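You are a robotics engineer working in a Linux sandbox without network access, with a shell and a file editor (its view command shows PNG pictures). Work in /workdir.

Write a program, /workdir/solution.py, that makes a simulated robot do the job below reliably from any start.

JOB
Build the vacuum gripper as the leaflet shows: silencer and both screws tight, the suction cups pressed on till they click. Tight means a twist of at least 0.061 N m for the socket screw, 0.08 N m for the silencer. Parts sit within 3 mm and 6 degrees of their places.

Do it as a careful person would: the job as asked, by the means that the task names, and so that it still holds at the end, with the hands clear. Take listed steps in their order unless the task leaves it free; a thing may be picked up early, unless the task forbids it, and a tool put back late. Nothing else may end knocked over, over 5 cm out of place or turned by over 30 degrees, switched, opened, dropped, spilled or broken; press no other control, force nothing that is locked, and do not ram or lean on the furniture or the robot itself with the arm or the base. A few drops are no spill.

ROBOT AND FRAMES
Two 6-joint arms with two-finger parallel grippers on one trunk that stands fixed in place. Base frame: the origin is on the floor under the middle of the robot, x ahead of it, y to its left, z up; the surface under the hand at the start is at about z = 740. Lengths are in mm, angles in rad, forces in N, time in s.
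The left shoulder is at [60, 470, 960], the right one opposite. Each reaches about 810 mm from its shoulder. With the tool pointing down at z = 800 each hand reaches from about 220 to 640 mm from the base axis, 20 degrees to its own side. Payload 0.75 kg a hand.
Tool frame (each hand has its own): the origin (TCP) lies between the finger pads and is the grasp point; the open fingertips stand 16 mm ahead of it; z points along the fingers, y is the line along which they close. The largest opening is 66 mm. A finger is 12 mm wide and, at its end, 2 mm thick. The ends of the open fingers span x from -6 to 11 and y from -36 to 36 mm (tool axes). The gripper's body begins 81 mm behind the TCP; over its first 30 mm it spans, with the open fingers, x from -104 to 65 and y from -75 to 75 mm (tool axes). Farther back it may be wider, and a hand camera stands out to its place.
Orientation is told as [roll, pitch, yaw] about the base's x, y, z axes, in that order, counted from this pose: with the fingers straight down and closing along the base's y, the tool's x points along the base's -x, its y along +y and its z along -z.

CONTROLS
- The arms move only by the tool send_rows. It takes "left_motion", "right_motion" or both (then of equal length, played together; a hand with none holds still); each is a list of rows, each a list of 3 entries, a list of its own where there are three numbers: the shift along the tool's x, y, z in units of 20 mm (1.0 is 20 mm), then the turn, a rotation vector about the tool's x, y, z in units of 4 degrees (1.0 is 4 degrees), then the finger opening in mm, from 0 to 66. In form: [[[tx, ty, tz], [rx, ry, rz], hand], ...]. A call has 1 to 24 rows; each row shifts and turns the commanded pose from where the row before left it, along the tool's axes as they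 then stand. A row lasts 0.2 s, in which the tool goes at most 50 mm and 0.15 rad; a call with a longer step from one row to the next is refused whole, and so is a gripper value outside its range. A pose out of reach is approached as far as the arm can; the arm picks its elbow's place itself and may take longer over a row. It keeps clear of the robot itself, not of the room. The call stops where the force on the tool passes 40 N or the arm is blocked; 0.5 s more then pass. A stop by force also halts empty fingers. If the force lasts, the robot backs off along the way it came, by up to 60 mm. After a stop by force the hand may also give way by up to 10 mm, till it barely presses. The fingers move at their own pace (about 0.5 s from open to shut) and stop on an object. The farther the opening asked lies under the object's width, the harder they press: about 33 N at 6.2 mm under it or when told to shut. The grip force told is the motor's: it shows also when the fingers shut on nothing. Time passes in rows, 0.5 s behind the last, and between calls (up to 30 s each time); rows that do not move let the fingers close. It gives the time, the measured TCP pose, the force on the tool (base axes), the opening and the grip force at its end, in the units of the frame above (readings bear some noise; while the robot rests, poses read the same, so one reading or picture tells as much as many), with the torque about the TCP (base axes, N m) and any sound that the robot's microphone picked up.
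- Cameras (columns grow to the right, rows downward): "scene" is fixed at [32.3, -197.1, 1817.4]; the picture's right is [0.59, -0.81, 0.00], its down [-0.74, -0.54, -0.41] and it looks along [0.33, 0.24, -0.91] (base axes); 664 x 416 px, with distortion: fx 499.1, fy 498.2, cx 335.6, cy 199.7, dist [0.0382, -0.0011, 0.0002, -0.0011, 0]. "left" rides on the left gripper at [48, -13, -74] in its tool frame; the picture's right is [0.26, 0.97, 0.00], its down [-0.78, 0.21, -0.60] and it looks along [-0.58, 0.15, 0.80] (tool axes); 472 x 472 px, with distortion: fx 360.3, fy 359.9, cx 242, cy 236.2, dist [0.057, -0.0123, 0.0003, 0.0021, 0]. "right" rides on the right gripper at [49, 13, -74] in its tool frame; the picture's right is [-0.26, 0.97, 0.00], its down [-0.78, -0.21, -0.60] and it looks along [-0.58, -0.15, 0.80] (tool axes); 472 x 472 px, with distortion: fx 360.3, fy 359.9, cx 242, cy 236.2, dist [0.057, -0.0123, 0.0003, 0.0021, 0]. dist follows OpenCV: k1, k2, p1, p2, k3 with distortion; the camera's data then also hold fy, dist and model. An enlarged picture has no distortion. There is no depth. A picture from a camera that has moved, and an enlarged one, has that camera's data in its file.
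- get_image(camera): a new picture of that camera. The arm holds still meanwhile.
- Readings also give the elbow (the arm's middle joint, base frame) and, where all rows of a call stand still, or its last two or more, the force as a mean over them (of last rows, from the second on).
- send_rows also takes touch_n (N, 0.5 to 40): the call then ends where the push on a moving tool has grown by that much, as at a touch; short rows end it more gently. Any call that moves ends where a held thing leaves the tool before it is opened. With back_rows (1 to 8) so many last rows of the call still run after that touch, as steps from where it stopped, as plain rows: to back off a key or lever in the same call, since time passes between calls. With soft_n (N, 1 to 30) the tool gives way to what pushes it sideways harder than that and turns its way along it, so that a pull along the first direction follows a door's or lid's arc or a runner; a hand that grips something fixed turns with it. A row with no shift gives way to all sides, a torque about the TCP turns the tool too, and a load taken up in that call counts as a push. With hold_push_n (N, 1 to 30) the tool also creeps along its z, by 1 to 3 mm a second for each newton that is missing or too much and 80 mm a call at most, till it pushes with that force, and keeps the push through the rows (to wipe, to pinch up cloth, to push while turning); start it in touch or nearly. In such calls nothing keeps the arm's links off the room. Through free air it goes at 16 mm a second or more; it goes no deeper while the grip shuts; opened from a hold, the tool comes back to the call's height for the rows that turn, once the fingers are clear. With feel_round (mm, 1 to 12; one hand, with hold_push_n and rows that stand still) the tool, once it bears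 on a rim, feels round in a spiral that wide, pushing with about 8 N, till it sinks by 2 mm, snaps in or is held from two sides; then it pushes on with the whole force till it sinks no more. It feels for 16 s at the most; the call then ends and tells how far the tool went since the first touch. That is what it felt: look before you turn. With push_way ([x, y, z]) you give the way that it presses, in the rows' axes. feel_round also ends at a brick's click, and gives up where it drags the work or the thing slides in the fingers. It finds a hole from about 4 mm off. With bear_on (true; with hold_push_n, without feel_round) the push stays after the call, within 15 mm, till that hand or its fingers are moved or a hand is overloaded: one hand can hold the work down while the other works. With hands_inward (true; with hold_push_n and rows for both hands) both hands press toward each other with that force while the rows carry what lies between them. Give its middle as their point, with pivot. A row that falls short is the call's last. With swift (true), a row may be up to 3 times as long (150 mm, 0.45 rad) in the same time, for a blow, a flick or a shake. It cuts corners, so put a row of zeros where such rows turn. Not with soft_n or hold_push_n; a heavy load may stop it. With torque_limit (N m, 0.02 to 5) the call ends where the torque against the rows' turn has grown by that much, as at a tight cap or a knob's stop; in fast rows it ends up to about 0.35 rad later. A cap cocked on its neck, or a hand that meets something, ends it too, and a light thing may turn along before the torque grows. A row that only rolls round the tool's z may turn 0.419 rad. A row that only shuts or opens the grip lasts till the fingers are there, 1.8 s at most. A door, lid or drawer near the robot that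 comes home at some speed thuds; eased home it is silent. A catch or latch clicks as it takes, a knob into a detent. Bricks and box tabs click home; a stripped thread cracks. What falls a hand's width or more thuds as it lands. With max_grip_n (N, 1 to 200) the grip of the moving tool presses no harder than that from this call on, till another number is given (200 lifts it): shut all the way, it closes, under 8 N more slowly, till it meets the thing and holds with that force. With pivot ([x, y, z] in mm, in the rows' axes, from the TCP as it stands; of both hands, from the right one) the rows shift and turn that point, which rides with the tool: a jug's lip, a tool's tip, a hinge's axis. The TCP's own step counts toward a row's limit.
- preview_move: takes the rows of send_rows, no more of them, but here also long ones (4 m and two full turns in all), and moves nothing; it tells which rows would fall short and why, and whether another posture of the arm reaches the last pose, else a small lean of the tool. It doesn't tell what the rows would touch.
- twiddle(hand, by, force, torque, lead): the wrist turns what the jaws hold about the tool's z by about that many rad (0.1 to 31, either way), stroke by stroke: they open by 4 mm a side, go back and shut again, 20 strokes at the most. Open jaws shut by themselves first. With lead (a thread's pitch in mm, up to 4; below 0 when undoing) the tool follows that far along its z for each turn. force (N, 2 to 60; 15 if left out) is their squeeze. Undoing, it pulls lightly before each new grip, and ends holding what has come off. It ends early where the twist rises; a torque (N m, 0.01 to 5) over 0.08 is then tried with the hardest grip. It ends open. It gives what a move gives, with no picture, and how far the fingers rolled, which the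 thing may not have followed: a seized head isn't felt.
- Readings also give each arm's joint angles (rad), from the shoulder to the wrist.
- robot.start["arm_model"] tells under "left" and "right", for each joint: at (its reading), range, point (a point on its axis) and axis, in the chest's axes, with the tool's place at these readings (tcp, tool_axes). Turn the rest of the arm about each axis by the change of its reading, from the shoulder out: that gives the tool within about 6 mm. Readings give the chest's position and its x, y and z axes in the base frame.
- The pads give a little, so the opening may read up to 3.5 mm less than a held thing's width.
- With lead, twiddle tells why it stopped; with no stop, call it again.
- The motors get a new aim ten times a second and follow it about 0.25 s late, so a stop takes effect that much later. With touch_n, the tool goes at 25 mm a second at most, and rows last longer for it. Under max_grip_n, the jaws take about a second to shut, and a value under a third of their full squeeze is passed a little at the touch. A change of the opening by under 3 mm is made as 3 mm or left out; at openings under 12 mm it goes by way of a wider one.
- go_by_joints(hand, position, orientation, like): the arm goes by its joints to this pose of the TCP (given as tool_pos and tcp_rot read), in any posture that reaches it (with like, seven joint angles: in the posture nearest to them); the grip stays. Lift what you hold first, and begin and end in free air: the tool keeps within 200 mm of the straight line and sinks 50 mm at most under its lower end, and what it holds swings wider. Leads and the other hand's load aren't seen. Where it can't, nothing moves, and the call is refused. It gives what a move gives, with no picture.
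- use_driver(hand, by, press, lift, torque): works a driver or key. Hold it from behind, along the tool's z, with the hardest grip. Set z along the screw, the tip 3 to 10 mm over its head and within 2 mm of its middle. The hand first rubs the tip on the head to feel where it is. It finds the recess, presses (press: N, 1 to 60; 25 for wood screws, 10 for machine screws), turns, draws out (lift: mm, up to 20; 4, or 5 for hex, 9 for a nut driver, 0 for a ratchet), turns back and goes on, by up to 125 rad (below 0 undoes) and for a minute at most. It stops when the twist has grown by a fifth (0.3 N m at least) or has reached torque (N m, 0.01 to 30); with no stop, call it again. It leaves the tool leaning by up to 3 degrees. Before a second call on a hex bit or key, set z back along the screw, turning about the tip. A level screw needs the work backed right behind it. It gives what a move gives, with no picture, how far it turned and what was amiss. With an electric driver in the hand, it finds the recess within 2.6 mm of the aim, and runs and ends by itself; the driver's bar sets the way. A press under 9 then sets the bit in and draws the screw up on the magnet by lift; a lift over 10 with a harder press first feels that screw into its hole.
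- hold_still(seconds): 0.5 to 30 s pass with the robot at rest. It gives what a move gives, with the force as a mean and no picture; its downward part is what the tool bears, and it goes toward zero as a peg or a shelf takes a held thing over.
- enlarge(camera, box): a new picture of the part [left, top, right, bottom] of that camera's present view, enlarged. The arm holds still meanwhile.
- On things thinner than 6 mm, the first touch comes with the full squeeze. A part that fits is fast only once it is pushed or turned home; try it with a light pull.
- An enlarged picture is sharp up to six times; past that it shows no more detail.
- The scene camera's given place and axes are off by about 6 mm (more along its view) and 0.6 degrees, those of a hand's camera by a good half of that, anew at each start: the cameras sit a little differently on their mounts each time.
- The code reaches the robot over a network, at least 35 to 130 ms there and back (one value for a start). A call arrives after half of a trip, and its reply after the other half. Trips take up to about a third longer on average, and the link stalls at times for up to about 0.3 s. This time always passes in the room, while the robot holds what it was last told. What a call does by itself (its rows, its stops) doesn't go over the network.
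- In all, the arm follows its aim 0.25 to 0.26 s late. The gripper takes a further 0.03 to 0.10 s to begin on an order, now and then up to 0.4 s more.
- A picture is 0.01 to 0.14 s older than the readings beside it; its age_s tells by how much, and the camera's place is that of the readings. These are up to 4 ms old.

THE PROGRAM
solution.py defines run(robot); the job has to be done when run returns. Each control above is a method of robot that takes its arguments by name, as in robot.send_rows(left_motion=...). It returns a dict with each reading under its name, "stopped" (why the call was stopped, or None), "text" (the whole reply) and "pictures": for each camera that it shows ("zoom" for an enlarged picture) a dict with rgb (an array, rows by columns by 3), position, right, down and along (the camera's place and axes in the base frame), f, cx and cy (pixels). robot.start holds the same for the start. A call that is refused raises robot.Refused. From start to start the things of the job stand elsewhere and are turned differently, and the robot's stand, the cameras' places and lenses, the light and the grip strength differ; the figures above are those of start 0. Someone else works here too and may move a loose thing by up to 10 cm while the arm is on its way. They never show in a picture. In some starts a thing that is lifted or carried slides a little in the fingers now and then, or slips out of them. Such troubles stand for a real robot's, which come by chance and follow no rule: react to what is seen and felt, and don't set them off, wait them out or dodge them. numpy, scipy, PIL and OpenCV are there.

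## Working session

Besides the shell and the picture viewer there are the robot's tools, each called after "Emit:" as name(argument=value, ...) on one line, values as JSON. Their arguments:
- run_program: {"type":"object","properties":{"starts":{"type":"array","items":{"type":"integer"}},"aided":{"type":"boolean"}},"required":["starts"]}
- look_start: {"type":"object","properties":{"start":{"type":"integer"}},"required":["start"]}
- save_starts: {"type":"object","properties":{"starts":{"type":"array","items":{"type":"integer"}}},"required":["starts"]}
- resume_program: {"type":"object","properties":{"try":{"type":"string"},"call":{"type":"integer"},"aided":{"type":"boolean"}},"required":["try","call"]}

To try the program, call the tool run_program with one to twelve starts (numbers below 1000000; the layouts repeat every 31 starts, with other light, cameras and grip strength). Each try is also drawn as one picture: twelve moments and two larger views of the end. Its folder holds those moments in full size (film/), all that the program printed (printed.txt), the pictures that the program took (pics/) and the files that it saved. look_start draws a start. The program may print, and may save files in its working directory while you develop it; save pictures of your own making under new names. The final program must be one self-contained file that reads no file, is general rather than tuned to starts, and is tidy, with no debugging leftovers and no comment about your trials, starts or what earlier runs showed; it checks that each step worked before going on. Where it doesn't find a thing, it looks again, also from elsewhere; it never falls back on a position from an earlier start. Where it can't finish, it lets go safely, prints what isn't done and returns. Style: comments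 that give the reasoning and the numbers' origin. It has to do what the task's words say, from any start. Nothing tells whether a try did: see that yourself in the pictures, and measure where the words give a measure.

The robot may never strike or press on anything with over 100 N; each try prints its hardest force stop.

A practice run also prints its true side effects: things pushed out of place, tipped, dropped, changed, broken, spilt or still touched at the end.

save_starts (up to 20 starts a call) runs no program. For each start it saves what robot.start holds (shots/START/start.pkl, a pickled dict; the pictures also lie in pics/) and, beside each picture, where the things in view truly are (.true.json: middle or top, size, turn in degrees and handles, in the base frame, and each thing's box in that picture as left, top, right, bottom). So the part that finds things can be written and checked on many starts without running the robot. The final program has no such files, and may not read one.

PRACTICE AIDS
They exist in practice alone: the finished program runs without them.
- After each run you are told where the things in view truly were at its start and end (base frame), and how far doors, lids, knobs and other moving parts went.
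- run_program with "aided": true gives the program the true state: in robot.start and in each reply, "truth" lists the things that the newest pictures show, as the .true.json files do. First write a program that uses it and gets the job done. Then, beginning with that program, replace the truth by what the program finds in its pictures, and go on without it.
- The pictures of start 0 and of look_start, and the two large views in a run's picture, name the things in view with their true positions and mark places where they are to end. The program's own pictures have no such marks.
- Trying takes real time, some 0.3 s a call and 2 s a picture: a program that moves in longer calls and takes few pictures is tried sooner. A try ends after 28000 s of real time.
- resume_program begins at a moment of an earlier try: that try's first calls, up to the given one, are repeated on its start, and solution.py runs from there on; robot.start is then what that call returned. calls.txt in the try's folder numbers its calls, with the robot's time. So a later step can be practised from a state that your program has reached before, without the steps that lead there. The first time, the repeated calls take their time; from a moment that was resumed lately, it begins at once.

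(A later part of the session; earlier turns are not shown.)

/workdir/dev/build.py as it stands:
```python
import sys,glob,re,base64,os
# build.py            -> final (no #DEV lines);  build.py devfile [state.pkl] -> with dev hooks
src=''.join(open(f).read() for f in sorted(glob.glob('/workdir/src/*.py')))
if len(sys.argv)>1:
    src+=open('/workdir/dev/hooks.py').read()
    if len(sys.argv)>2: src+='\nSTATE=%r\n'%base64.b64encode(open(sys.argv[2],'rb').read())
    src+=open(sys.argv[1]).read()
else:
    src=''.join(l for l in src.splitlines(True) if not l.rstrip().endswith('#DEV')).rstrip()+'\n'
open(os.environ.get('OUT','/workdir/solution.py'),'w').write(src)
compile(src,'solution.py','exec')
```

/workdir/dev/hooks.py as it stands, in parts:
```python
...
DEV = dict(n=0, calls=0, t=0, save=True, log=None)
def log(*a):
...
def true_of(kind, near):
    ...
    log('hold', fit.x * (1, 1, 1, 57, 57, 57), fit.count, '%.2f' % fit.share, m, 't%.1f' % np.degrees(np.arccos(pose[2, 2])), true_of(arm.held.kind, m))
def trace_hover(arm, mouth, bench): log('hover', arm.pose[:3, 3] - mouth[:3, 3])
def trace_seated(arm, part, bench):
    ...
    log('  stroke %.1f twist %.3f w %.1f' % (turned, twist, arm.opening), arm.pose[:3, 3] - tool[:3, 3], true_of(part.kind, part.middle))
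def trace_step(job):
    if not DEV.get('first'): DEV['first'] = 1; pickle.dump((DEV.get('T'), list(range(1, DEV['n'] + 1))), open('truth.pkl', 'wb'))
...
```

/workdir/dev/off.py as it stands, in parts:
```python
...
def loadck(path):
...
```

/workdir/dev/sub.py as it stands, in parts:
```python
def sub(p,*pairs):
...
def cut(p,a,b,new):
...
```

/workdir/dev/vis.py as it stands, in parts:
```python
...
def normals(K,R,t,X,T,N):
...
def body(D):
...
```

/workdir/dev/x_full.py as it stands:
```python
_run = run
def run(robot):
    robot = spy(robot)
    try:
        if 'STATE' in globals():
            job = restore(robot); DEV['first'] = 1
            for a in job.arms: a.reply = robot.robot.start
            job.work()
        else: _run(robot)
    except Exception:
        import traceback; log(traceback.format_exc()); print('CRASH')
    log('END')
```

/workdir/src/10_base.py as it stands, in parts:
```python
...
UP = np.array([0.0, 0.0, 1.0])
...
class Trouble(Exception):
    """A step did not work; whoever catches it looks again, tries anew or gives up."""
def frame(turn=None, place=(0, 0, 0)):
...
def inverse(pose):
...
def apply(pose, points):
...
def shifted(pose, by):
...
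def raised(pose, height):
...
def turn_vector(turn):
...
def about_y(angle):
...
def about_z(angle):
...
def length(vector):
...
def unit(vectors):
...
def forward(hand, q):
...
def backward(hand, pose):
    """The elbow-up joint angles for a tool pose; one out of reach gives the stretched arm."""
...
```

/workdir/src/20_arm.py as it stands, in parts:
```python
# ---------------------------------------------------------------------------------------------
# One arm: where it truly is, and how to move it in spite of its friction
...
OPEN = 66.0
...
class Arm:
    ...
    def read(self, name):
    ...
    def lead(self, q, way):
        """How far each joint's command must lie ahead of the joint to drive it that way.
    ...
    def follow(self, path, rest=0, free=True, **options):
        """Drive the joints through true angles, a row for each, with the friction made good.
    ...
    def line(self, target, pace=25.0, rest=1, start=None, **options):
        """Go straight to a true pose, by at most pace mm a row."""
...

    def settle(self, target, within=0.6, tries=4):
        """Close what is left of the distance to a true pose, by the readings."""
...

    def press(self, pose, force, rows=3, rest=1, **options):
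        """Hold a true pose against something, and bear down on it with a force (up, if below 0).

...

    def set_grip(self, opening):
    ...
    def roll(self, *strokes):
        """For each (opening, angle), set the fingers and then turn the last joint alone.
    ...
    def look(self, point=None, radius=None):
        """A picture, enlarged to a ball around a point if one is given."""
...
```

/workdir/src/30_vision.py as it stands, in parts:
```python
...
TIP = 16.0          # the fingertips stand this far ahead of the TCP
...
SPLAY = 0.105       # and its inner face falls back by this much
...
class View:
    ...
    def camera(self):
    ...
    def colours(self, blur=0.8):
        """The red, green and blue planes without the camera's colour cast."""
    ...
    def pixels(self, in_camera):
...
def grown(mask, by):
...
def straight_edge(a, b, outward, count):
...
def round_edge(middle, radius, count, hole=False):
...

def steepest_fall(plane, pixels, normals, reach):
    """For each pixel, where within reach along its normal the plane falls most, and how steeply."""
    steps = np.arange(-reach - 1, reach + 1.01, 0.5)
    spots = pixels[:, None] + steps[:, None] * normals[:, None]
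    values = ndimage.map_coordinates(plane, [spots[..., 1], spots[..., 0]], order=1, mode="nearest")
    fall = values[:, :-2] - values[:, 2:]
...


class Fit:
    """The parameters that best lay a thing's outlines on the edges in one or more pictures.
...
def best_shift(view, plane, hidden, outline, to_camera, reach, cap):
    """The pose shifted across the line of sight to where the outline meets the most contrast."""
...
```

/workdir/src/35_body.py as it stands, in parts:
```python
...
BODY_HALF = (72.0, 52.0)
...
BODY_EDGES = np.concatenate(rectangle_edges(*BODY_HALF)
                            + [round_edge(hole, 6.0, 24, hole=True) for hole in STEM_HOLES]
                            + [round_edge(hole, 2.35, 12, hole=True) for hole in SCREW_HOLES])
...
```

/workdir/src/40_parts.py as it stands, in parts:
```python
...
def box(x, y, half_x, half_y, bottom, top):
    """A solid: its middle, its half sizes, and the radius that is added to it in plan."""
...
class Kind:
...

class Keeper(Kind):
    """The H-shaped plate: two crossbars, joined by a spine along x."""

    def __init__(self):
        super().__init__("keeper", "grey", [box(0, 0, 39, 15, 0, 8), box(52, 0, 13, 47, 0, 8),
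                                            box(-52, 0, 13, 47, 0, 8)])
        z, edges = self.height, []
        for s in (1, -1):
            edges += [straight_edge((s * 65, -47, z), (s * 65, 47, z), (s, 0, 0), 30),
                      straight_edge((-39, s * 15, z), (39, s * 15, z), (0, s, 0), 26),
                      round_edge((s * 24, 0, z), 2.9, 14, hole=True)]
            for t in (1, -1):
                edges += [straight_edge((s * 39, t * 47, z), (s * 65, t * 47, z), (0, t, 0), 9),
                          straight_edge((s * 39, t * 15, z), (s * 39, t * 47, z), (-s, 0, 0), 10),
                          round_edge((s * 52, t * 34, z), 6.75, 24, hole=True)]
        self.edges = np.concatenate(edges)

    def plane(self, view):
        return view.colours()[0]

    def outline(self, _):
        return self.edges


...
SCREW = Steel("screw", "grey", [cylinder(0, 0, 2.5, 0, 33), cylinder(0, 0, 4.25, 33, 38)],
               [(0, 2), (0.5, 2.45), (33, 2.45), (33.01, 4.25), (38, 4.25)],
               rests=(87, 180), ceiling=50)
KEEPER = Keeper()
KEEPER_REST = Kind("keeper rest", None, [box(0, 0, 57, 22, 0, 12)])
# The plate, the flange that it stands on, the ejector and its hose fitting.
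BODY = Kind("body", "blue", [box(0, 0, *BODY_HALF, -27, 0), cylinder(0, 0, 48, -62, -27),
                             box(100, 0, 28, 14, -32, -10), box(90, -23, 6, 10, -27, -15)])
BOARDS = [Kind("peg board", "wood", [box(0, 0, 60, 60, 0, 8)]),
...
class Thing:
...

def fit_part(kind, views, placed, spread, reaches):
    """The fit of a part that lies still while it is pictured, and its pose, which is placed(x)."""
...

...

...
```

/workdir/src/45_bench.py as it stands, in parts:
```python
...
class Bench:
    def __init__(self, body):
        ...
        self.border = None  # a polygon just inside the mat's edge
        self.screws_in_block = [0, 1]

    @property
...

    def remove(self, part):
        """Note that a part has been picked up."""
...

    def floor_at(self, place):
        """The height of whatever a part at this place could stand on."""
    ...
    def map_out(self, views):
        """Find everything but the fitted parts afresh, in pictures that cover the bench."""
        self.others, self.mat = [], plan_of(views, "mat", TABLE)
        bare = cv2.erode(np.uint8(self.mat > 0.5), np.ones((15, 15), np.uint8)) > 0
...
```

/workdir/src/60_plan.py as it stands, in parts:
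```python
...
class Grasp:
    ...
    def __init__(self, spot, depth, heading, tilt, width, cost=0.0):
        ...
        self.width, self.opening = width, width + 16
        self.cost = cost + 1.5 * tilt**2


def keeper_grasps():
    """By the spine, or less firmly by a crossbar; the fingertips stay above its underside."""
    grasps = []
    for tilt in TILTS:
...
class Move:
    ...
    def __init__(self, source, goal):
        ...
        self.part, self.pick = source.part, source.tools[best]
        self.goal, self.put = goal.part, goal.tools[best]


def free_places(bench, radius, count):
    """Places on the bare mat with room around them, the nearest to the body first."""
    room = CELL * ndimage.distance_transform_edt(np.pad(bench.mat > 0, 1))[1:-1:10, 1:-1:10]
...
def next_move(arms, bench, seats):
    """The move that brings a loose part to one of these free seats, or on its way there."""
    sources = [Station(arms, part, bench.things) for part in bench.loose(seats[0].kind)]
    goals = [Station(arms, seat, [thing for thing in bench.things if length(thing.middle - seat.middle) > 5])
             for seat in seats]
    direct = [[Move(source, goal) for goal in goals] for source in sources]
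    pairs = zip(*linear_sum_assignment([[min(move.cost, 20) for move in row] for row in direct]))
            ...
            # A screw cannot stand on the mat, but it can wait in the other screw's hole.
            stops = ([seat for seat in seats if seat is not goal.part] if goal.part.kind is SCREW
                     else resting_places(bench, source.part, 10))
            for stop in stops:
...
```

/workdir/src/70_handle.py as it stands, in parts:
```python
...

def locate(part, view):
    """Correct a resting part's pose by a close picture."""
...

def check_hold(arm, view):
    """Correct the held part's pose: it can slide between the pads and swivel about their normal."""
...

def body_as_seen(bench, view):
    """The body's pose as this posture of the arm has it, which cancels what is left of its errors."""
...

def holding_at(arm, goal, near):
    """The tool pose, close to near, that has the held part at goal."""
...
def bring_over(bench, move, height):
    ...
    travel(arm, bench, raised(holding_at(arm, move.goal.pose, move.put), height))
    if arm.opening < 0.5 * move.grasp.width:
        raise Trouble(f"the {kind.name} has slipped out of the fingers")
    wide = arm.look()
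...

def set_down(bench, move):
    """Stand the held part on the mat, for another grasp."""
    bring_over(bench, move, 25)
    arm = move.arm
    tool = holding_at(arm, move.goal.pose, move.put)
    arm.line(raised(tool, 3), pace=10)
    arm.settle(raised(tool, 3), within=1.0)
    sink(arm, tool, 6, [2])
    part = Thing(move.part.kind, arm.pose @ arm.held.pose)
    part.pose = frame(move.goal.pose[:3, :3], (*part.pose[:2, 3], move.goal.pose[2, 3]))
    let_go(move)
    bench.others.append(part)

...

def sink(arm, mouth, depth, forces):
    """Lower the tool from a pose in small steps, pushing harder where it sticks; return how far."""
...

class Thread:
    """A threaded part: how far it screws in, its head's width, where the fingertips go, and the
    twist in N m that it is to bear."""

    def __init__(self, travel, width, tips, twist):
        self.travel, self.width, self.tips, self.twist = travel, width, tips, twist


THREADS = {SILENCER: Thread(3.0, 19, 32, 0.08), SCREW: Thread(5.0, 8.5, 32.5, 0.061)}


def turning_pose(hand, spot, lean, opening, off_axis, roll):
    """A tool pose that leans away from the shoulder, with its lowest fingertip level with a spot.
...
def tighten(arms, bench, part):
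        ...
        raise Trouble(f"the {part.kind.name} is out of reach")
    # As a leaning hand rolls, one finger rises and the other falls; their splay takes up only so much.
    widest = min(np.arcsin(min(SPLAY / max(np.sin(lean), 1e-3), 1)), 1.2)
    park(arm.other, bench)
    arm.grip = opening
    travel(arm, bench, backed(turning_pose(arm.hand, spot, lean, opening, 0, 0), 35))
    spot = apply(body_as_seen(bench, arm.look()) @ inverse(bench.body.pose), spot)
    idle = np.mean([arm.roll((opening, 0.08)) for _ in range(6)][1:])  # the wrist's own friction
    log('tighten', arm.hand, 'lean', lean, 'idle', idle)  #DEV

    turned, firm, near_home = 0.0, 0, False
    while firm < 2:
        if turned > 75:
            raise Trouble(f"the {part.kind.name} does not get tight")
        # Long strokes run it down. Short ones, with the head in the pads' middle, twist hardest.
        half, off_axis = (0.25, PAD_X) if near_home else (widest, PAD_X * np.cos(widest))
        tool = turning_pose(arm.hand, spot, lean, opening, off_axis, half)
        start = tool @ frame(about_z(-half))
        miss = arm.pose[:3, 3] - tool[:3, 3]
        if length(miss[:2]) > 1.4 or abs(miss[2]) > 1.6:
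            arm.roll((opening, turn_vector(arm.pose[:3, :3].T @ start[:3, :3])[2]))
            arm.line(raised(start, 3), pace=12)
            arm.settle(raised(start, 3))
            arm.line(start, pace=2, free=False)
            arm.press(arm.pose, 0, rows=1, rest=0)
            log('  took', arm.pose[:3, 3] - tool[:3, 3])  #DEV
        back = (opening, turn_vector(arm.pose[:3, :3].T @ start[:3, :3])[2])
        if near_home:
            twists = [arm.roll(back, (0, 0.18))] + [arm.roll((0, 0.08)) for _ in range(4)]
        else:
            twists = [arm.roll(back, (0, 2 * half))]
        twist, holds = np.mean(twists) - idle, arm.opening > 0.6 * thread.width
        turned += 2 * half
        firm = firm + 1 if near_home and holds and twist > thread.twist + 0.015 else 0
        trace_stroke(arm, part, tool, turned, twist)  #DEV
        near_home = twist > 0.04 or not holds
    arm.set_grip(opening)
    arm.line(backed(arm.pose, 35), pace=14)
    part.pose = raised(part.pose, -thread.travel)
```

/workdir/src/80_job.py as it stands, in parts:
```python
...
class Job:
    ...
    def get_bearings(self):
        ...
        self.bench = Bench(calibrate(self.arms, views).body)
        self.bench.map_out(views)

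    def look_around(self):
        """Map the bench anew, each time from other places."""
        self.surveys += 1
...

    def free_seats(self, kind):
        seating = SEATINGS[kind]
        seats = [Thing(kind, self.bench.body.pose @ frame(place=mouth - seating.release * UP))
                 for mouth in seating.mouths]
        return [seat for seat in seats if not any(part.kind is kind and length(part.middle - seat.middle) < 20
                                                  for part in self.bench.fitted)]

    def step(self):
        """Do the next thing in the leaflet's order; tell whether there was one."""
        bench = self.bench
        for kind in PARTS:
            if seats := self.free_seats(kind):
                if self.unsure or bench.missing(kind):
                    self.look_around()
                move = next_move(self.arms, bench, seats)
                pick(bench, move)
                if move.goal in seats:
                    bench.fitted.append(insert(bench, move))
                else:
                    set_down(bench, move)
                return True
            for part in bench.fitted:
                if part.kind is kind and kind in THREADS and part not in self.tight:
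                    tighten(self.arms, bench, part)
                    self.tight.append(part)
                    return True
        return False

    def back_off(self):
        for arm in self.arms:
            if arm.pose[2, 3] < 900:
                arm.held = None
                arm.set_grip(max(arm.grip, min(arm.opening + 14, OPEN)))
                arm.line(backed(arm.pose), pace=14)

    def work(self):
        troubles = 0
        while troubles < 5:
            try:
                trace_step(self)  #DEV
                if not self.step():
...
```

View /workdir/tmp/m.png

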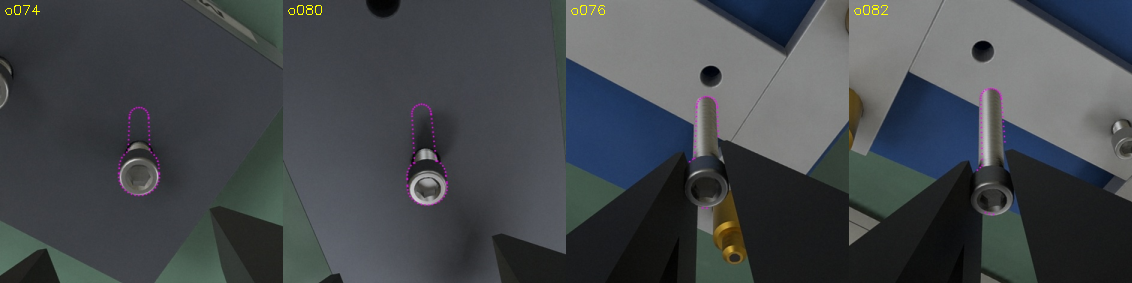

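```bash
cd /workdir && cat dev/sub.py && python3 - <<'EOF'
exec(open('/workdir/dev/sub.py').read())
cut('20_arm.py','    def settle(self','    def press(self','''    def settle(self, target, sideways=0.5, upward=1.5, tries=6):
        """Bring the fingertips, or the held part's foot, that near to their place at a true pose."""
        spot = self.held.pose[:3, 3] if self.held else UP * TIP

        def misses(q):
            pose = forward(self.hand, q)
            return np.r_[(apply(pose, spot) - apply(target, spot)) / (sideways, sideways, upward),
                         turn_vector(target[:3, :3].T @ pose[:3, :3]) / 0.03]

        for _ in range(tries):
            q, miss = self.joints, misses(self.joints)
            if length(miss) < 1.2:
                return
            slopes = np.array([misses(q + step) - miss for step in np.eye(6) * 1e-4]).T * 1e4
            # Turning a big joint back through its slack lands about 1 mm off, so it may sit out.
            steps = [-np.linalg.pinv(slopes * (1, upper, elbow, 1, 1, 1)) @ miss
                     for upper in (0, 1) for elbow in (0, 1)]
            step = min(steps, key=lambda step: length(miss + slopes @ step) ** 2
                       + (step * self.way < -3e-4) @ (0, 0.8, 0.4, 0, 0, 0))
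            self.follow([q + step], rest=1)

''')
sub('30_vision.py',
('''def steepest_fall(plane, pixels, normals, reach):
    """For each pixel, where within reach along its normal the plane falls most, and how steeply."""
    steps = np.arange(-reach - 1, reach + 1.01, 0.5)
    spots = pixels[:, None] + steps[:, None] * normals[:, None]
''','''def steepest_fall(plane, pixels, normals, reach):
    """For each pixel, where within reach along its normal the plane falls most, and how steeply."""
    steps = np.arange(-reach - 1, reach + 1.01, 0.5)
    spots = pixels[:, None] + steps[:, None] * normals[:, None]
'''))
sub('40_parts.py',
('''class Keeper(Kind):
    """The H-shaped plate: two crossbars, joined by a spine along x."""

    def __init__(self):
        super().__init__("keeper", "grey", [box(0, 0, 39, 15, 0, 8), box(52, 0, 13, 47, 0, 8),
                                            box(-52, 0, 13, 47, 0, 8)])
        z, edges = self.height, []
        for s in (1, -1):
            edges += [straight_edge((s * 65, -47, z), (s * 65, 47, z), (s, 0, 0), 30),
                      straight_edge((-39, s * 15, z), (39, s * 15, z), (0, s, 0), 26),
                      round_edge((s * 24, 0, z), 2.9, 14, hole=True)]
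            for t in (1, -1):
                edges += [straight_edge((s * 39, t * 47, z), (s * 65, t * 47, z), (0, t, 0), 9),
                          straight_edge((s * 39, t * 15, z), (s * 39, t * 47, z), (-s, 0, 0), 10),
                          round_edge((s * 52, t * 34, z), 6.75, 24, hole=True)]
        self.edges = np.concatenate(edges)

    def plane(self, view):
        return view.colours()[0]

    def outline(self, _):
        return self.edges
''','''class Plate(Kind):
    """A kind of flat thing, known by the edges of its top."""

    def __init__(self, name, colour, solids, edges, plane):
        super().__init__(name, colour, solids)
        self.edges, self.plane = edges, plane

    def outline(self, _):
        return self.edges


def keeper_edges(z=8):
    """The keeper is H-shaped: two crossbars, joined by a spine along x."""
    edges = []
    for s in (1, -1):
        edges += [straight_edge((s * 65, -47, z), (s * 65, 47, z), (s, 0, 0), 30),
                  straight_edge((-39, s * 15, z), (39, s * 15, z), (0, s, 0), 26),
                  round_edge((s * 24, 0, z), 2.9, 14, hole=True)]
        for t in (1, -1):
            edges += [straight_edge((s * 39, t * 47, z), (s * 65, t * 47, z), (0, t, 0), 9),
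                      straight_edge((s * 39, t * 15, z), (s * 39, t * 47, z), (-s, 0, 0), 10),
                      round_edge((s * 52, t * 34, z), 6.75, 24, hole=True)]
    return np.concatenate(edges)
'''),
('''KEEPER = Keeper()
''','''KEEPER = Plate("keeper", "grey",
               [box(0, 0, 39, 15, 0, 8), box(52, 0, 13, 47, 0, 8), box(-52, 0, 13, 47, 0, 8)],
               keeper_edges(), lambda view: view.colours()[0])
'''),
('''BODY = Kind("body", "blue", [box(0, 0, *BODY_HALF, -27, 0), cylinder(0, 0, 48, -62, -27),
                             box(100, 0, 28, 14, -32, -10), box(90, -23, 6, 10, -27, -15)])''',
'''BODY = Plate("body", "blue", [box(0, 0, *BODY_HALF, -27, 0), cylinder(0, 0, 48, -62, -27),
                              box(100, 0, 28, 14, -32, -10), box(90, -23, 6, 10, -27, -15)],
             BODY_EDGES, blueness)'''),
('''               [(0, 2), (0.5, 2.45), (33, 2.45), (33.01, 4.25), (38, 4.25)],
               rests''','''              [(0, 2), (0.5, 2.45), (33, 2.45), (33.01, 4.25), (38, 4.25)],
              rests'''))
cut('40_parts.py','def fit_part(',None,'''def fit_part(kind, views, placed, spread, reaches, covers=(), buried=-1.0):
    """The fit of a part that lies still while it is pictured, and its pose, which is placed(x).

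    covers are things in front of it; up to the height buried it sticks in a hole.
    """
    seen = []
    for view in views:
        hidden = np.any([view.fingers] + [thing.silhouette(view) for thing in covers], 0)
        seen.append((view, kind.plane(view), grown(hidden, 3), inverse(view.camera)))

    def sights(x):
        pose = placed(x)
        return [(view, plane, mask, to_camera @ pose) for view, plane, mask, to_camera in seen]

    fit = Fit(sights, lambda pose: edges_above(kind.outline(pose), buried), spread, reaches)
    return fit, placed(fit.x)


def edges_above(outline, z):
    return outline[outline[:, 0, 2] > z]


def fit_resting(part, views, reaches, spread=(5, 5, 0.1), buried=-1.0):
    """Correct the place and yaw of a part that rests on something level, and return the fit."""
    start, middle = shifted(part.pose, -part.middle), part.middle
    has_yaw = part.kind is KEEPER or abs(part.pose[2, 2]) < 0.9
    fit, part.pose = fit_part(part.kind, views, lambda x: frame(about_z(x[3]), middle + x[:3]) @ start,
                              (*spread, 0.2 if has_yaw else 1e-6), reaches, buried=buried)
    return fit


''')
sub('45_bench.py',
('''        self.screws_in_block = [0, 1]
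''','''        self.screws_in_block = {0, 1}
        self.waiting = []   # a screw that stands in the body only until it is taken up anew
'''),
('''        self.others, self.mat = [], plan_of''','''        self.others, self.mat = list(self.waiting), plan_of'''))
cut('45_bench.py','    def remove(self, part):','    def floor_at','''    def hole_in_block(self, part):
        return {i for block in self.loose(SCREW_BLOCK) for i, hole in enumerate(SCREWS_IN_BLOCK)
                if length((block.pose @ hole - part.pose)[:3, 3]) < 15}

    def picked_up(self, part):
        self.others.remove(part)
        self.waiting = [thing for thing in self.waiting if thing is not part]
        self.screws_in_block -= self.hole_in_block(part)

    def put_down(self, part):
        self.others.append(part)
        self.waiting += [part] * bool(self.body.distances(part.pose[:3, 3]) < 0)
        self.screws_in_block |= self.hole_in_block(part)

''')
sub('60_plan.py',
('''        self.goal, self.put = goal.part, goal.tools[best]
''','''        self.goal, self.put = goal.part, goal.tools[best]

    def turn_back(self):
        self.goal, self.put = self.part, self.pick
'''),
('''            stops = ([seat for seat in seats if seat is not goal.part] if goal.part.kind is SCREW
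                     else resting_places(bench, source.part, 10))''',
'''            stops = ([Thing(SCREW, seat.pose) for seat in seats if seat is not goal.part]
                     if goal.part.kind is SCREW else resting_places(bench, source.part, 10))'''))

cut('70_handle.py','def locate(part','def check_hold','''def sight(part, view, buried=-1.0):
    """The pose of a resting part as a close picture has it, or None if it is not about there."""
    kind = part.kind
    seen = inverse(view.camera) @ part.pose
    seen = best_shift(view, kind.plane(view), view.fingers, edges_above(kind.outline(seen), buried),
                      seen, 7, 20)
    found = Thing(kind, view.camera @ seen)
    fit = fit_resting(found, [view], (5, 3, 2, 1, 0.6) if kind is KEEPER else (2, 1.2, 0.6), (3, 3, 3), buried)
    score = 1 if kind is SCREW else likeness(found, [view])
    if kind is not KEEPER:
        # A small part's size tells its distance poorly; its height is known better than that.
        ray, doubt = unit(found.middle - view.camera[:3, 3]), np.array([4, 4, 1.2])
        slide = (part.middle - found.middle) @ (ray / doubt**2) / length(ray / doubt) ** 2
        found.pose = shifted(found.pose, slide * ray)
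    log('sight', found.middle - part.middle, fit.x, fit.count, '%.2f %.2f' % (fit.share, score), true_of(kind, found.middle))  #DEV
    if fit.share > 0.4 and score > 0.5 and length(found.middle - part.middle) < 9:
        return found.pose
    return None


def close_look(arm, part):
    return arm.look() if part.kind is KEEPER else arm.look(part.middle, 32)


def pick(bench, move):
    arm, part = move.arm, move.part
    hold = inverse(move.pick) @ part.pose
    park(arm.other, bench)
    arm.grip = move.grasp.opening
    travel(arm, bench, backed(move.pick))
    close = close_look(arm, part)
    if bench.take_stock([arm.look()]):
        raise Moved("something has been moved")
    in_hole = part.kind is SCREW and part.pose[2, 2] > 0.9
    pose = sight(part, close, 29 if in_hole else -1)
    if pose is None:
        bench.others.remove(part)
        raise Moved(f"the {part.kind.name} is not where it was seen")
    part.pose, move.pick = pose, pose @ inverse(hold)
    arm.settle(backed(move.pick), 2.0, 3.0)
    arm.line(move.pick, pace=14)
    arm.settle(move.pick, 0.7, 0.8, tries=4)
    log('at grasp', apply(inverse(arm.pose), move.pick[:3, 3]))  #DEV
    if length((arm.pose - move.pick)[:3, 3]) > 3.5:
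        raise Trouble(f"the hand did not get to the {part.kind.name}")
    arm.set_grip(0)
    log('width', arm.opening, arm.read('gripper_force'), apply(inverse(arm.pose), move.pick[:3, 3]))  #DEV
    if not move.grasp.is_firm(arm):
        raise Trouble(f"the fingers missed the {part.kind.name}")
    # The fingers have centred the part between them and squared it with their faces.
    miss = inverse(arm.pose) @ move.pick
    arm.held = Thing(part.kind, frame(about_y(miss[0, 2]), miss[:3, 3] * (1, 0, 1)) @ hold)
    bench.picked_up(part)
    arm.line(raised(arm.pose, STAND_OFF), pace=12)


''')
sub('60_plan.py',('''        self.cost = cost + 1.5 * tilt**2
''','''        self.cost = cost + 1.5 * tilt**2

    def is_firm(self, arm):
        """Whether the opening is that of the part; pads and rubber give a little."""
        return 0.6 * self.width < arm.opening < self.width + 3
'''))
cut('70_handle.py','def body_as_seen','def holding_at','''def seeming_shift(bench, view):
    """How far off its place the body seems from this posture; aiming there cancels the arm's error."""
    top, held = next((part for part in bench.fitted if part.kind is KEEPER), bench.body), view.arm.held
    covers = [part for part in bench.fitted if part is not top]
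    covers += [Thing(held.kind, view.tool @ held.pose)] if held else []
    fit, _ = fit_part(top.kind, [view], lambda x: shifted(top.pose, x), (1, 1, 0.5), (4, 2, 1), covers)
    log('body', fit.x, fit.count, '%.2f' % fit.share)  #DEV
    return fit.x * (fit.count > 25 and fit.share > 0.55)


''')
sub('70_handle.py',('''    if arm.opening < 0.5 * move.grasp.width:
''','''    if not move.grasp.is_firm(arm):
'''))
cut('70_handle.py','def set_down(','# ------','''def set_down(bench, move):
    """Lower the held part until something bears it, and let go of it."""
    bring_over(bench, move, 25)
    arm = move.arm
    tool = holding_at(arm, move.goal.pose, arm.pose)
    sink(arm, hover(arm, tool), 6, [2])
    place = (arm.pose @ arm.held.pose)[:2, 3]
    let_go(move)
    return Thing(move.part.kind, frame(move.goal.pose[:3, :3], (*place, move.goal.pose[2, 3])))


''')
cut('70_handle.py','def sink(','# ------','''def hover(arm, tool):
    """Come to rest just above a pose; return the pose at its height straight below the tool."""
    arm.line(raised(tool, 3.5), pace=10)
    arm.settle(raised(tool, 3.5))
    trace_hover(arm, tool)  #DEV
    return raised(arm.pose, tool[2, 3] - arm.pose[2, 3])


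def sink(arm, mouth, depth, forces):
    """Lower the tool from a pose in small steps, pushing harder where it sticks; return how far."""
    sunk, clicks = -3.0, arm.held.kind is CUP and len(forces) > 1
    arm.sounds = ""
    for force in forces:
        while True:
            before, step = sunk, 2.5 if sunk < 4 else 6
            arm.press(raised(mouth, -min(max(sunk, 0) + step, depth + 1)), force, rest=0)
            sunk = mouth[2, 3] - arm.pose[2, 3]
            log('  sink', force, arm.pose[:3, 3] - mouth[:3, 3], arm.read('contact_force'), arm.opening)  #DEV
            is_stuck = sunk < before + 0.8
            if "snap" in arm.sounds if clicks else sunk > depth - (0.12 * depth + 0.5 if is_stuck else 0.5):
                return sunk
            if is_stuck:
                break
    return sunk


def insert(bench, move):
    """Put the held part in its seat and let go of it."""
    arm, kind = move.arm, move.part.kind
    seating = SEATINGS[kind]
    view = bring_over(bench, move, seating.lies + 22)
    goal = shifted(move.goal.pose, seeming_shift(bench, view))
    aim = raised(holding_at(arm, goal, arm.pose), seating.lies)
    for offset in SEARCH:
        sunk = sink(arm, hover(arm, shifted(aim, offset)), seating.release, seating.forces)
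        if "snap" in arm.sounds if kind is CUP else sunk > 0.55 * seating.release:
            break
    else:
        raise Trouble(f"the {kind.name} did not go in")
    let_go(move)
    part = Thing(kind, goal)
    if sight(part, close_look(arm, part), seating.lies if kind in (STEM, SCREW) else -1) is None:
        log('NOT CONFIRMED')  #DEV
    return move.goal


def carry(bench, move, to_seat):
    """Pick a part up and bring it to its goal; if it will not go there, put it back."""
    def deliver(fits):
        in_hole = move.goal.kind is SCREW and move.goal.pose[2, 2] > 0.9
        part = insert(bench, move) if fits or in_hole else set_down(bench, move)
        (bench.fitted.append if fits else bench.put_down)(part)

    arm = move.arm
    pick(bench, move)
    try:
        deliver(to_seat)
    except Trouble:
        if arm.held and move.grasp.is_firm(arm):
            log('PUT BACK')  #DEV
            arm.line(raised(arm.pose, 30), pace=12)
            move.turn_back()
            deliver(False)
        raise


''')
cut('70_handle.py','class Thread:','def turning_pose','''class Thread:
    """A threaded part: how far it screws in and by how many turns, its head's width, how high
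    above its foot the fingertips go, and the twist in N m that it is to bear."""

    def __init__(self, depth, turns, width, tips, twist):
        self.depth, self.turns, self.width, self.tips, self.twist = depth, turns, width, tips, twist


THREADS = {SILENCER: Thread(3.0, 3, 19, 32, 0.08), SCREW: Thread(4.8, 6, 8.5, 33, 0.061)}


''')
cut('70_handle.py','    # As a leaning hand rolls',None,'''    # As a leaning hand rolls, one finger rises and the other falls; their splay takes up only so
    # much. The twist on a slipping head waxes and wanes every eighth of a turn; a stroke spans that.
    half = np.clip(np.arcsin(min(SPLAY / max(np.sin(lean), 1e-3), 1)), 0.45, 1.2)
    park(arm.other, bench)
    arm.grip = opening
    travel(arm, bench, backed(turning_pose(arm.hand, spot, lean, opening, 0, 0), 35))
    spot = spot + seeming_shift(bench, arm.look())
    tool = turning_pose(arm.hand, spot, lean, opening, PAD_X * np.cos(half), half)
    idle = np.mean([arm.roll((opening, 0.08)) for _ in range(6)][1:])  # the wrist's own friction
    log('tighten', arm.hand, 'lean %.2f idle %.3f' % (lean, idle))  #DEV

    def stroke(steps):
        """Take a new grip and turn by these angles; return the twist after each."""
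        def back():
            return opening, turn_vector(arm.pose[:3, :3].T @ tool[:3, :3])[2] - sum(steps) / 2

        miss = apply(arm.pose, UP * TIP) - apply(tool, UP * TIP)
        if length(miss[:2]) > 2.6 or abs(miss[2]) > 0.2 * thread.width or arm.opening < 0.6 * thread.width:
            arm.roll(back())
            start = tool @ frame(about_z(-sum(steps) / 2))
            arm.press(hover(arm, start), 1.5, rest=0)
            arm.press(arm.pose, 0, rows=1, rest=0)
            log('  took', arm.pose[:3, 3] - tool[:3, 3])  #DEV
        try:
            twists = [arm.roll(back(), (0, steps[0]))] + [arm.roll((0, step)) for step in steps[1:]]
        except Stopped:
            return np.zeros(len(steps))
        return (np.array(twists) - idle) * (arm.opening > 0.6 * thread.width)

    turned, firm = 0.0, 0
    while firm < 2:
        if turned > thread.turns + 5:
            raise Trouble(f"the {part.kind.name} does not get tight")
        twists = stroke([2 * half])
        turned += half / np.pi
        if turned > thread.turns:
            # Each reading is off by about 0.02 N m, so two in a row must pass with that to spare.
            twists = stroke([0.1] * 9)
            firm = firm + 1 if (twists[1:] + twists[:-1]).max() / 2 > thread.twist + 0.02 else 0
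        trace_stroke(arm, part, tool, turned, twists)  #DEV
    arm.set_grip(opening)
    arm.line(backed(arm.pose, 35), pace=14)
    part.pose = raised(part.pose, -thread.depth)


''')
cut('80_job.py','    def free_seats',None,'''    def free_seats(self, kind):
        seating = SEATINGS[kind]
        seats = [Thing(kind, self.bench.body.pose @ frame(place=mouth - seating.lies * UP))
                 for mouth in seating.mouths]
        return [seat for seat in seats if not any(part.kind is kind and length(part.middle - seat.middle) < 20
                                                  for part in self.bench.fitted)]

    def step(self):
        """Do the next thing in the leaflet's order; tell whether there was one."""
        bench = self.bench
        for kind in PARTS:
            if seats := self.free_seats(kind):
                if self.unsure or not bench.loose(kind):
                    self.look_around()
                move = next_move(self.arms, bench, seats)
                carry(bench, move, move.goal in seats)
                return True
            for part in bench.fitted:
                if part.kind is kind and kind in THREADS and part not in self.tight:
                    tighten(self.arms, bench, part)
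                    self.tight.append(part)
                    return True
        return False

    def back_off(self):
        """Open a hand that is down among the things, and draw it out."""
        for arm in self.arms:
            if arm.held or arm.pose[2, 3] < 900:
                arm.held = None
                arm.set_grip(max(arm.grip, min(arm.opening + 14, OPEN)))
                arm.line(backed(arm.pose), pace=14)

    def work(self):
        """Take step after step, for as long as one in several gets the job further."""
        in_vain = 0
        while in_vain < 6:
            done = len(self.bench.fitted) + len(self.tight)
            try:
                trace_step(self)  #DEV
                if not self.step():
                    return
            except Moved as trouble:
                log('TROUBLE', trouble)  #DEV
                self.unsure = any(self.bench.missing(kind) for kind in PARTS)
            except Trouble as trouble:
                log('TROUBLE', trouble)  #DEV
                self.unsure = True
                self.back_off()
            in_vain = 0 if len(self.bench.fitted) + len(self.tight) > done else in_vain + 1


def run(robot):
    job = Job(robot)
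    job.get_bearings()
    job.work()
    for arm in job.arms:
        park(arm, job.bench)
''')
sub('80_job.py',('''        self.bench.map_out(views)

    def look_around''','''        self.bench.map_out(views)
        self.unsure = any(self.bench.missing(kind) for kind in PARTS)

    def look_around'''))
sub('60_plan.py',('''    sources = [Station(arms, part, bench.things) for part in bench.loose(seats[0].kind)]
''','''    sources = [Station(arms, part, bench.things) for part in bench.loose(seats[0].kind)]
    if not sources:
        raise Trouble(f"no {seats[0].kind.name} is to be seen")
'''))
s=open('dev/hooks.py').read()
a=s.index('def trace_hover'); b=s.index('def trace_step')
s=s[:a]+'''def trace_hover(arm, mouth):
    spot = arm.held.pose[:3, 3] if arm.held else UP * TIP
    log('hover', apply(arm.pose, spot) - apply(mouth, spot))
def trace_stroke(arm, part, tool, turned, twists):
    see = DEV['spy'].truth and (len(twists) > 1 or turned < .8)
    if see: arm.look(apply(arm.pose, (3, 0, 14)), 15)
    log('  stroke %.1f' % turned, twists, 'w', arm.opening, arm.pose[:3, 3] - tool[:3, 3], true_of(part.kind, part.middle) if see else '')
'''+s[b:]
open('dev/hooks.py','w').write(s)
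EOF
python3 dev/build.py dev/x_full.py; python3 dev/names.py; cat dev/tplan.py
```

```text
def sub(p,*pairs):
    p=p if p.startswith('/') else '/workdir/src/'+p; s=open(p).read()
    for a,b in pairs:
        assert s.count(a)==1,(p,s.count(a),a); s=s.replace(a,b)
    open(p,'w').write(s)
def cut(p,a,b,new):
    p=p if p.startswith('/') else '/workdir/src/'+p; s=open(p).read(); i=s.index(a); j=s.index(b,i) if b else len(s)
    open(p,'w').write(s[:i]+new+s[j:])
undefined STATE in restore
unused: ['time', 'wrapped']
unknown attrs: ['BytesIO', 'Pickler', 'SPREAD', 'Unpickler', '__dict__', '__module__', 'b64decode', 'decompress', 'enlarge', 'format_exc', 'getvalue', 'stdout', 'write']
unused attrs: ['__getattr__', 'persistent_id', 'persistent_load', 'reducer_override']
exec(open('/workdir/dev/off.py').read())
K={k.name:k for k in list(globals().values())+BOARDS if isinstance(k,Kind)}
SEATS={SILENCER:[PORT-3.5*UP],STEM:STEM_HOLES-16*UP,KEEPER:[3*UP],SCREW:SCREW_HOLES-20*UP,CUP:STEM_HOLES+28*UP}
for s in sys.argv[1:]:
    body,oth,mat,border=pickle.load(open('/workdir/tmp/bench_%s.pkl'%s,'rb')); b=Bench(body); b.others=[Thing(K[n],p) for n,p in oth]; b.mat=mat
    arms=loadck('*_start%s/ck_cal*'%s).arms if 0 else loadck('023_start%s/ck_cal*'%s).arms
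    t0=time.time(); print('==',s)
    for k in PARTS:
        seats=[Thing(k,body@frame(None,p)) for p in SEATS[k]]
        for _ in range(9):
            if not seats: break
            DEV['t']=time.time()-t0
            try: m=next_move(arms,b,seats)
            except Trouble as e: print(e); break
            b.others.remove(m.part)
            if m.goal in seats: seats.remove(m.goal); b.fitted.append(m.goal)
            else: b.others.append(m.goal)
```

```bash
cd /workdir && cat > dev/fake.py <<'EOF'
# smoke test of the handling code with a kinematic stand-in: fake.py 'run*/ck_j_N.pkl'
exec(open('/workdir/dev/off.py').read())
job=loadck(sys.argv[1]); s=DEV['spy']; pic=pickle.load(open('/workdir/runs/025_start0/v027.pkl','rb'))
class Fake:
    def __init__(f): f.r=dict(job.arms[0].reply); f.r.pop('truth',None); f.r={k:v for k,v in f.r.items() if k.startswith(('left_','right_','time'))}
    def send_rows(f,**kw):
        a=job.arms['right_motion' in kw]; h=a.hand; rows=kw[h+'_motion']; assert 0<len(rows)<=24
        for t,r,g in rows:
            assert length(t)*20<=50 and 0<=g<=66 and np.radians(4*length(r))<=(.419 if length(r[:2])<1e-9 else .15),(t,r,g)
        q=backward(h,a.aim); q=q-a.lead(q,a.way); r=f.r=dict(f.r)
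        r[h+'_joint angles']=np.insert(q,2,0); r[h+'_tool_pos']=forward(h,q)[:3,3]; r[h+'_grip_width']=max(g,DEV.get('w',0)); r[h+'_ft_torque']=[0,0,.15*(g==0)]; r['time']+=.2*len(rows)+.6
        if a.held and a.held.kind is CUP and (a.pose@a.held.pose)[2,3]<832: a.sounds+='snap'
        return r
    def enlarge(f,**kw): return dict(pictures=dict(zoom=dict(rgb=pic['raw'],f=pic['f'],cx=pic['centre'][0],cy=pic['centre'][1])))
s.robot=Fake()
_s=sight
def sight(p,*a,**k): _s(p,*a,**k); return p.pose
Bench.take_stock=lambda *a: False
_c=carry
def carry(b,m,*a): DEV['w']=m.grasp.width-1; return _c(b,m,*a)
_t=tighten
def tighten(a,b,p): DEV['w']=THREADS[p.kind].width-1; return _t(a,b,p)
_l=log
def log(*a):
    if a[0] in ('MOVE','TROUBLE','tighten') or len(sys.argv)>2: _l(*a)
trace_fit=trace_step=lambda *a: None
job.work(); print('done',DEV['t'],DEV['calls'])
EOF
time python3 dev/fake.py '025*/ck_j_57.pkl'
```

```text
[57 0s v26] MOVE silencer right [245.  47. 760.] -> [ 395. -211.  808.]  w 19 cost 0.0 pick 0/553 [ 0.   1.2 -0.1] put 0/432 [0.  0.9 0.1]Traceback (most recent call last):
  File "/workdir/dev/fake.py", line 27, in <module>
    job.work(); print('done',DEV['t'],DEV['calls'])
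    ~~~~~~~~^^
  File "/workdir/tmp/all.py", line 1874, in work
    if not self.step():
           ~~~~~~~~~^^
  File "/workdir/tmp/all.py", line 1850, in step
    carry(bench, move, move.goal in seats)
    ~~~~~^^^^^^^^^^^^^^^^^^^^^^^^^^^^^^^^^
  File "/workdir/dev/fake.py", line 20, in carry
    def carry(b,m,*a): DEV['w']=m.grasp.width-1; return _c(b,m,*a)
                                                        ~~^^^^^^^^
  File "/workdir/tmp/all.py", line 1700, in carry
    pick(bench, move)
    ~~~~^^^^^^^^^^^^^
  File "/workdir/tmp/all.py", line 1530, in pick
    travel(arm, bench, backed(move.pick))
    ~~~~~~^^^^^^^^^^^^^^^^^^^^^^^^^^^^^^^
  File "/workdir/tmp/all.py", line 1493, in travel
    arm.swing(*[leg for leg in legs if len(leg) > 1 or leg is legs[1]], rest=rest)
    ~~~~~~~~~^^^^^^^^^^^^^^^^^^^^^^^^^^^^^^^^^^^^^^^^^^^^^^^^^^^^^^^^^^^^^^^^^^^^^
  File "/workdir/tmp/all.py", line 314, in swing
    self.follow(path[1:], rest)
    ~~~~~~~~~~~^^^^^^^^^^^^^^^^
  File "/workdir/tmp/all.py", line 291, in follow
    self.send(aims + aims[-1:] * rest, **options)
    ~~~~~~~~~^^^^^^^^^^^^^^^^^^^^^^^^^^^^^^^^^^^^
  File "/workdir/tmp/all.py", line 258, in send
    self.play(rows, **options)
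    ~~~~~~~~~^^^^^^^^^^^^^^^^^
  File "/workdir/tmp/all.py", line 263, in play
    if self.call("send_rows", **motion, **options)["stopped"]:
       ~~~~~~~~~~~~~~~~~~~~~~~~~~~~~~~~~~~~~~~~~~~^^^^^^^^^^^
KeyError: 'stopped'

real	0m1.586s
user	0m1.757s
sys	0m0.024s
```

```bash
cd /workdir && sed -i "s/^s.robot=Fake()/s.robot=Fake(); s.robot.r['stopped']=None; job.bench.waiting=[]; job.bench.screws_in_block=set(job.bench.screws_in_block)/" dev/fake.py && time python3 dev/fake.py '025*/ck_j_57.pkl' 2>&1 | tail -22 | cut -c1-150
```

```text
[57 0s v26] MOVE silencer right [245.  47. 760.] -> [ 395. -211.  808.]  w 19 cost 0.0 pick 0/553 [ 0.   1.2 -0.1] put 0/432 [0.  0.9 0.1]
Traceback (most recent call last):
  File "/workdir/dev/fake.py", line 27, in <module>
    job.work(); print('done',DEV['t'],DEV['calls'])
    ~~~~~~~~^^
  File "/workdir/tmp/all.py", line 1874, in work
    if not self.step():
           ~~~~~~~~~^^
  File "/workdir/tmp/all.py", line 1854, in step
    tighten(self.arms, bench, part)
    ~~~~~~~^^^^^^^^^^^^^^^^^^^^^^^^
  File "/workdir/dev/fake.py", line 22, in tighten
    def tighten(a,b,p): DEV['w']=THREADS[p.kind].width-1; return _t(a,b,p)
                                                                 ~~^^^^^^^
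  File "/workdir/tmp/all.py", line 1742, in tighten
    opening, spot = thread.width + 7, apply(part.pose, UP * (thread.tips - thread.travel))
                                                                           ^^^^^^^^^^^^^
AttributeError: 'Thread' object has no attribute 'travel'
real	0m1.754s
user	0m2.113s
sys	0m0.056s
```

```bash
cd /workdir && sed -i "s/thread.tips - thread.travel/thread.tips - thread.depth/" src/70_handle.py && time python3 dev/fake.py '025*/ck_j_57.pkl' 2>&1 | tail -22 | cut -c1-150
```

```text
[57 0s v26] MOVE silencer right [245.  47. 760.] -> [ 395. -211.  808.]  w 19 cost 0.0 pick 0/553 [ 0.   1.2 -0.1] put 0/432 [0.  0.9 0.1]
[80 106s v32] tighten right lean 0.00 idle 0.000
[113 160s v32] MOVE stem left [225. 187. 766.] -> [430. -47. 812.]  w 12.5 cost 1.2 pick 24/413 [0.1 1.2 0.1] put 24/553 [0.1 0.8 2.8]
[131 187s v37] MOVE stem right [361.  12. 766.] -> [ 430. -151.  812.]  w 12.5 cost 0.5 pick 8/547 [ 0.1  1.  -0.6] put 8/467 [ 0.   0.9 -0.1]
[148 214s v42] MOVE stem left [336. 331. 766.] -> [ 362. -151.  812.]  w 12.5 cost 1.9 pick 40/446 [0.  1.4 0. ] put 40/564 [-0.5  0.6 -2.4]
[166 243s v47] MOVE stem left [554. 286. 766.] -> [362. -47. 812.]  w 12.5 cost 0.6 pick 16/473 [ 0.   0.6 -0.1] put 16/548 [-0.   0.9  0.1]
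[183 269s v52] MOVE keeper left [440.  98. 756.] -> [396. -99. 808.]  w 26 cost 4.3 pick 24/420 [-0.6  0.6  1.4] put 24/566 [-0.4  1.1  1.3]
[200 293s v56] MOVE screw right [ 480. -343.  763.] -> [396. -75. 804.]  w 8.5 cost 1.8 pick 0/443 [ 0.   0.9 -0.5] put 0/526 [0.  1.2 0.1]
[218 319s v61] MOVE screw right [ 480. -376.  763.] -> [ 396. -123.  804.]  w 8.5 cost 2.4 pick 8/438 [-0.2  0.9  2. ] put 8/462 [-0.   0.9  0. ]
[245 354s v67] tighten right lean 0.00 idle 0.000
[366 518s v68] tighten right lean 0.00 idle 0.000
[407 600s v68] MOVE suction cup right [ 307. -133.  754.] -> [430. -47. 844.]  w 30 cost 0.4 pick 8/404 [-0.2  0.7  1.1] put 8/544 [-0.   1.1  0.1]
[423 620s v73] MOVE suction cup right [ 328. -469.  754.] -> [ 430. -151.  844.]  w 30 cost 0.4 pick 8/300 [0.  0.6 0.1] put 8/528 [-0.   1.4 -0.1]
[439 642s v78] MOVE suction cup right [ 232. -465.  755.] -> [ 362. -151.  844.]  w 30 cost 0.4 pick 16/233 [0.  0.6 0. ] put 16/506 [0.  1.4 0. ]
[456 665s v83] MOVE suction cup right [300.  22. 754.] -> [362. -47. 844.]  w 30 cost 0.3 pick 0/551 [ 0.   1.1 -0.1] put 0/531 [ 0.   1.2 -0. ]
done 684.3999999999988 472
real	0m43.252s
user	0m45.725s
sys	0m0.080s
```

```bash
cd /workdir; python3 dev/build.py dev/x_full.py
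```

```text
(no output)
```

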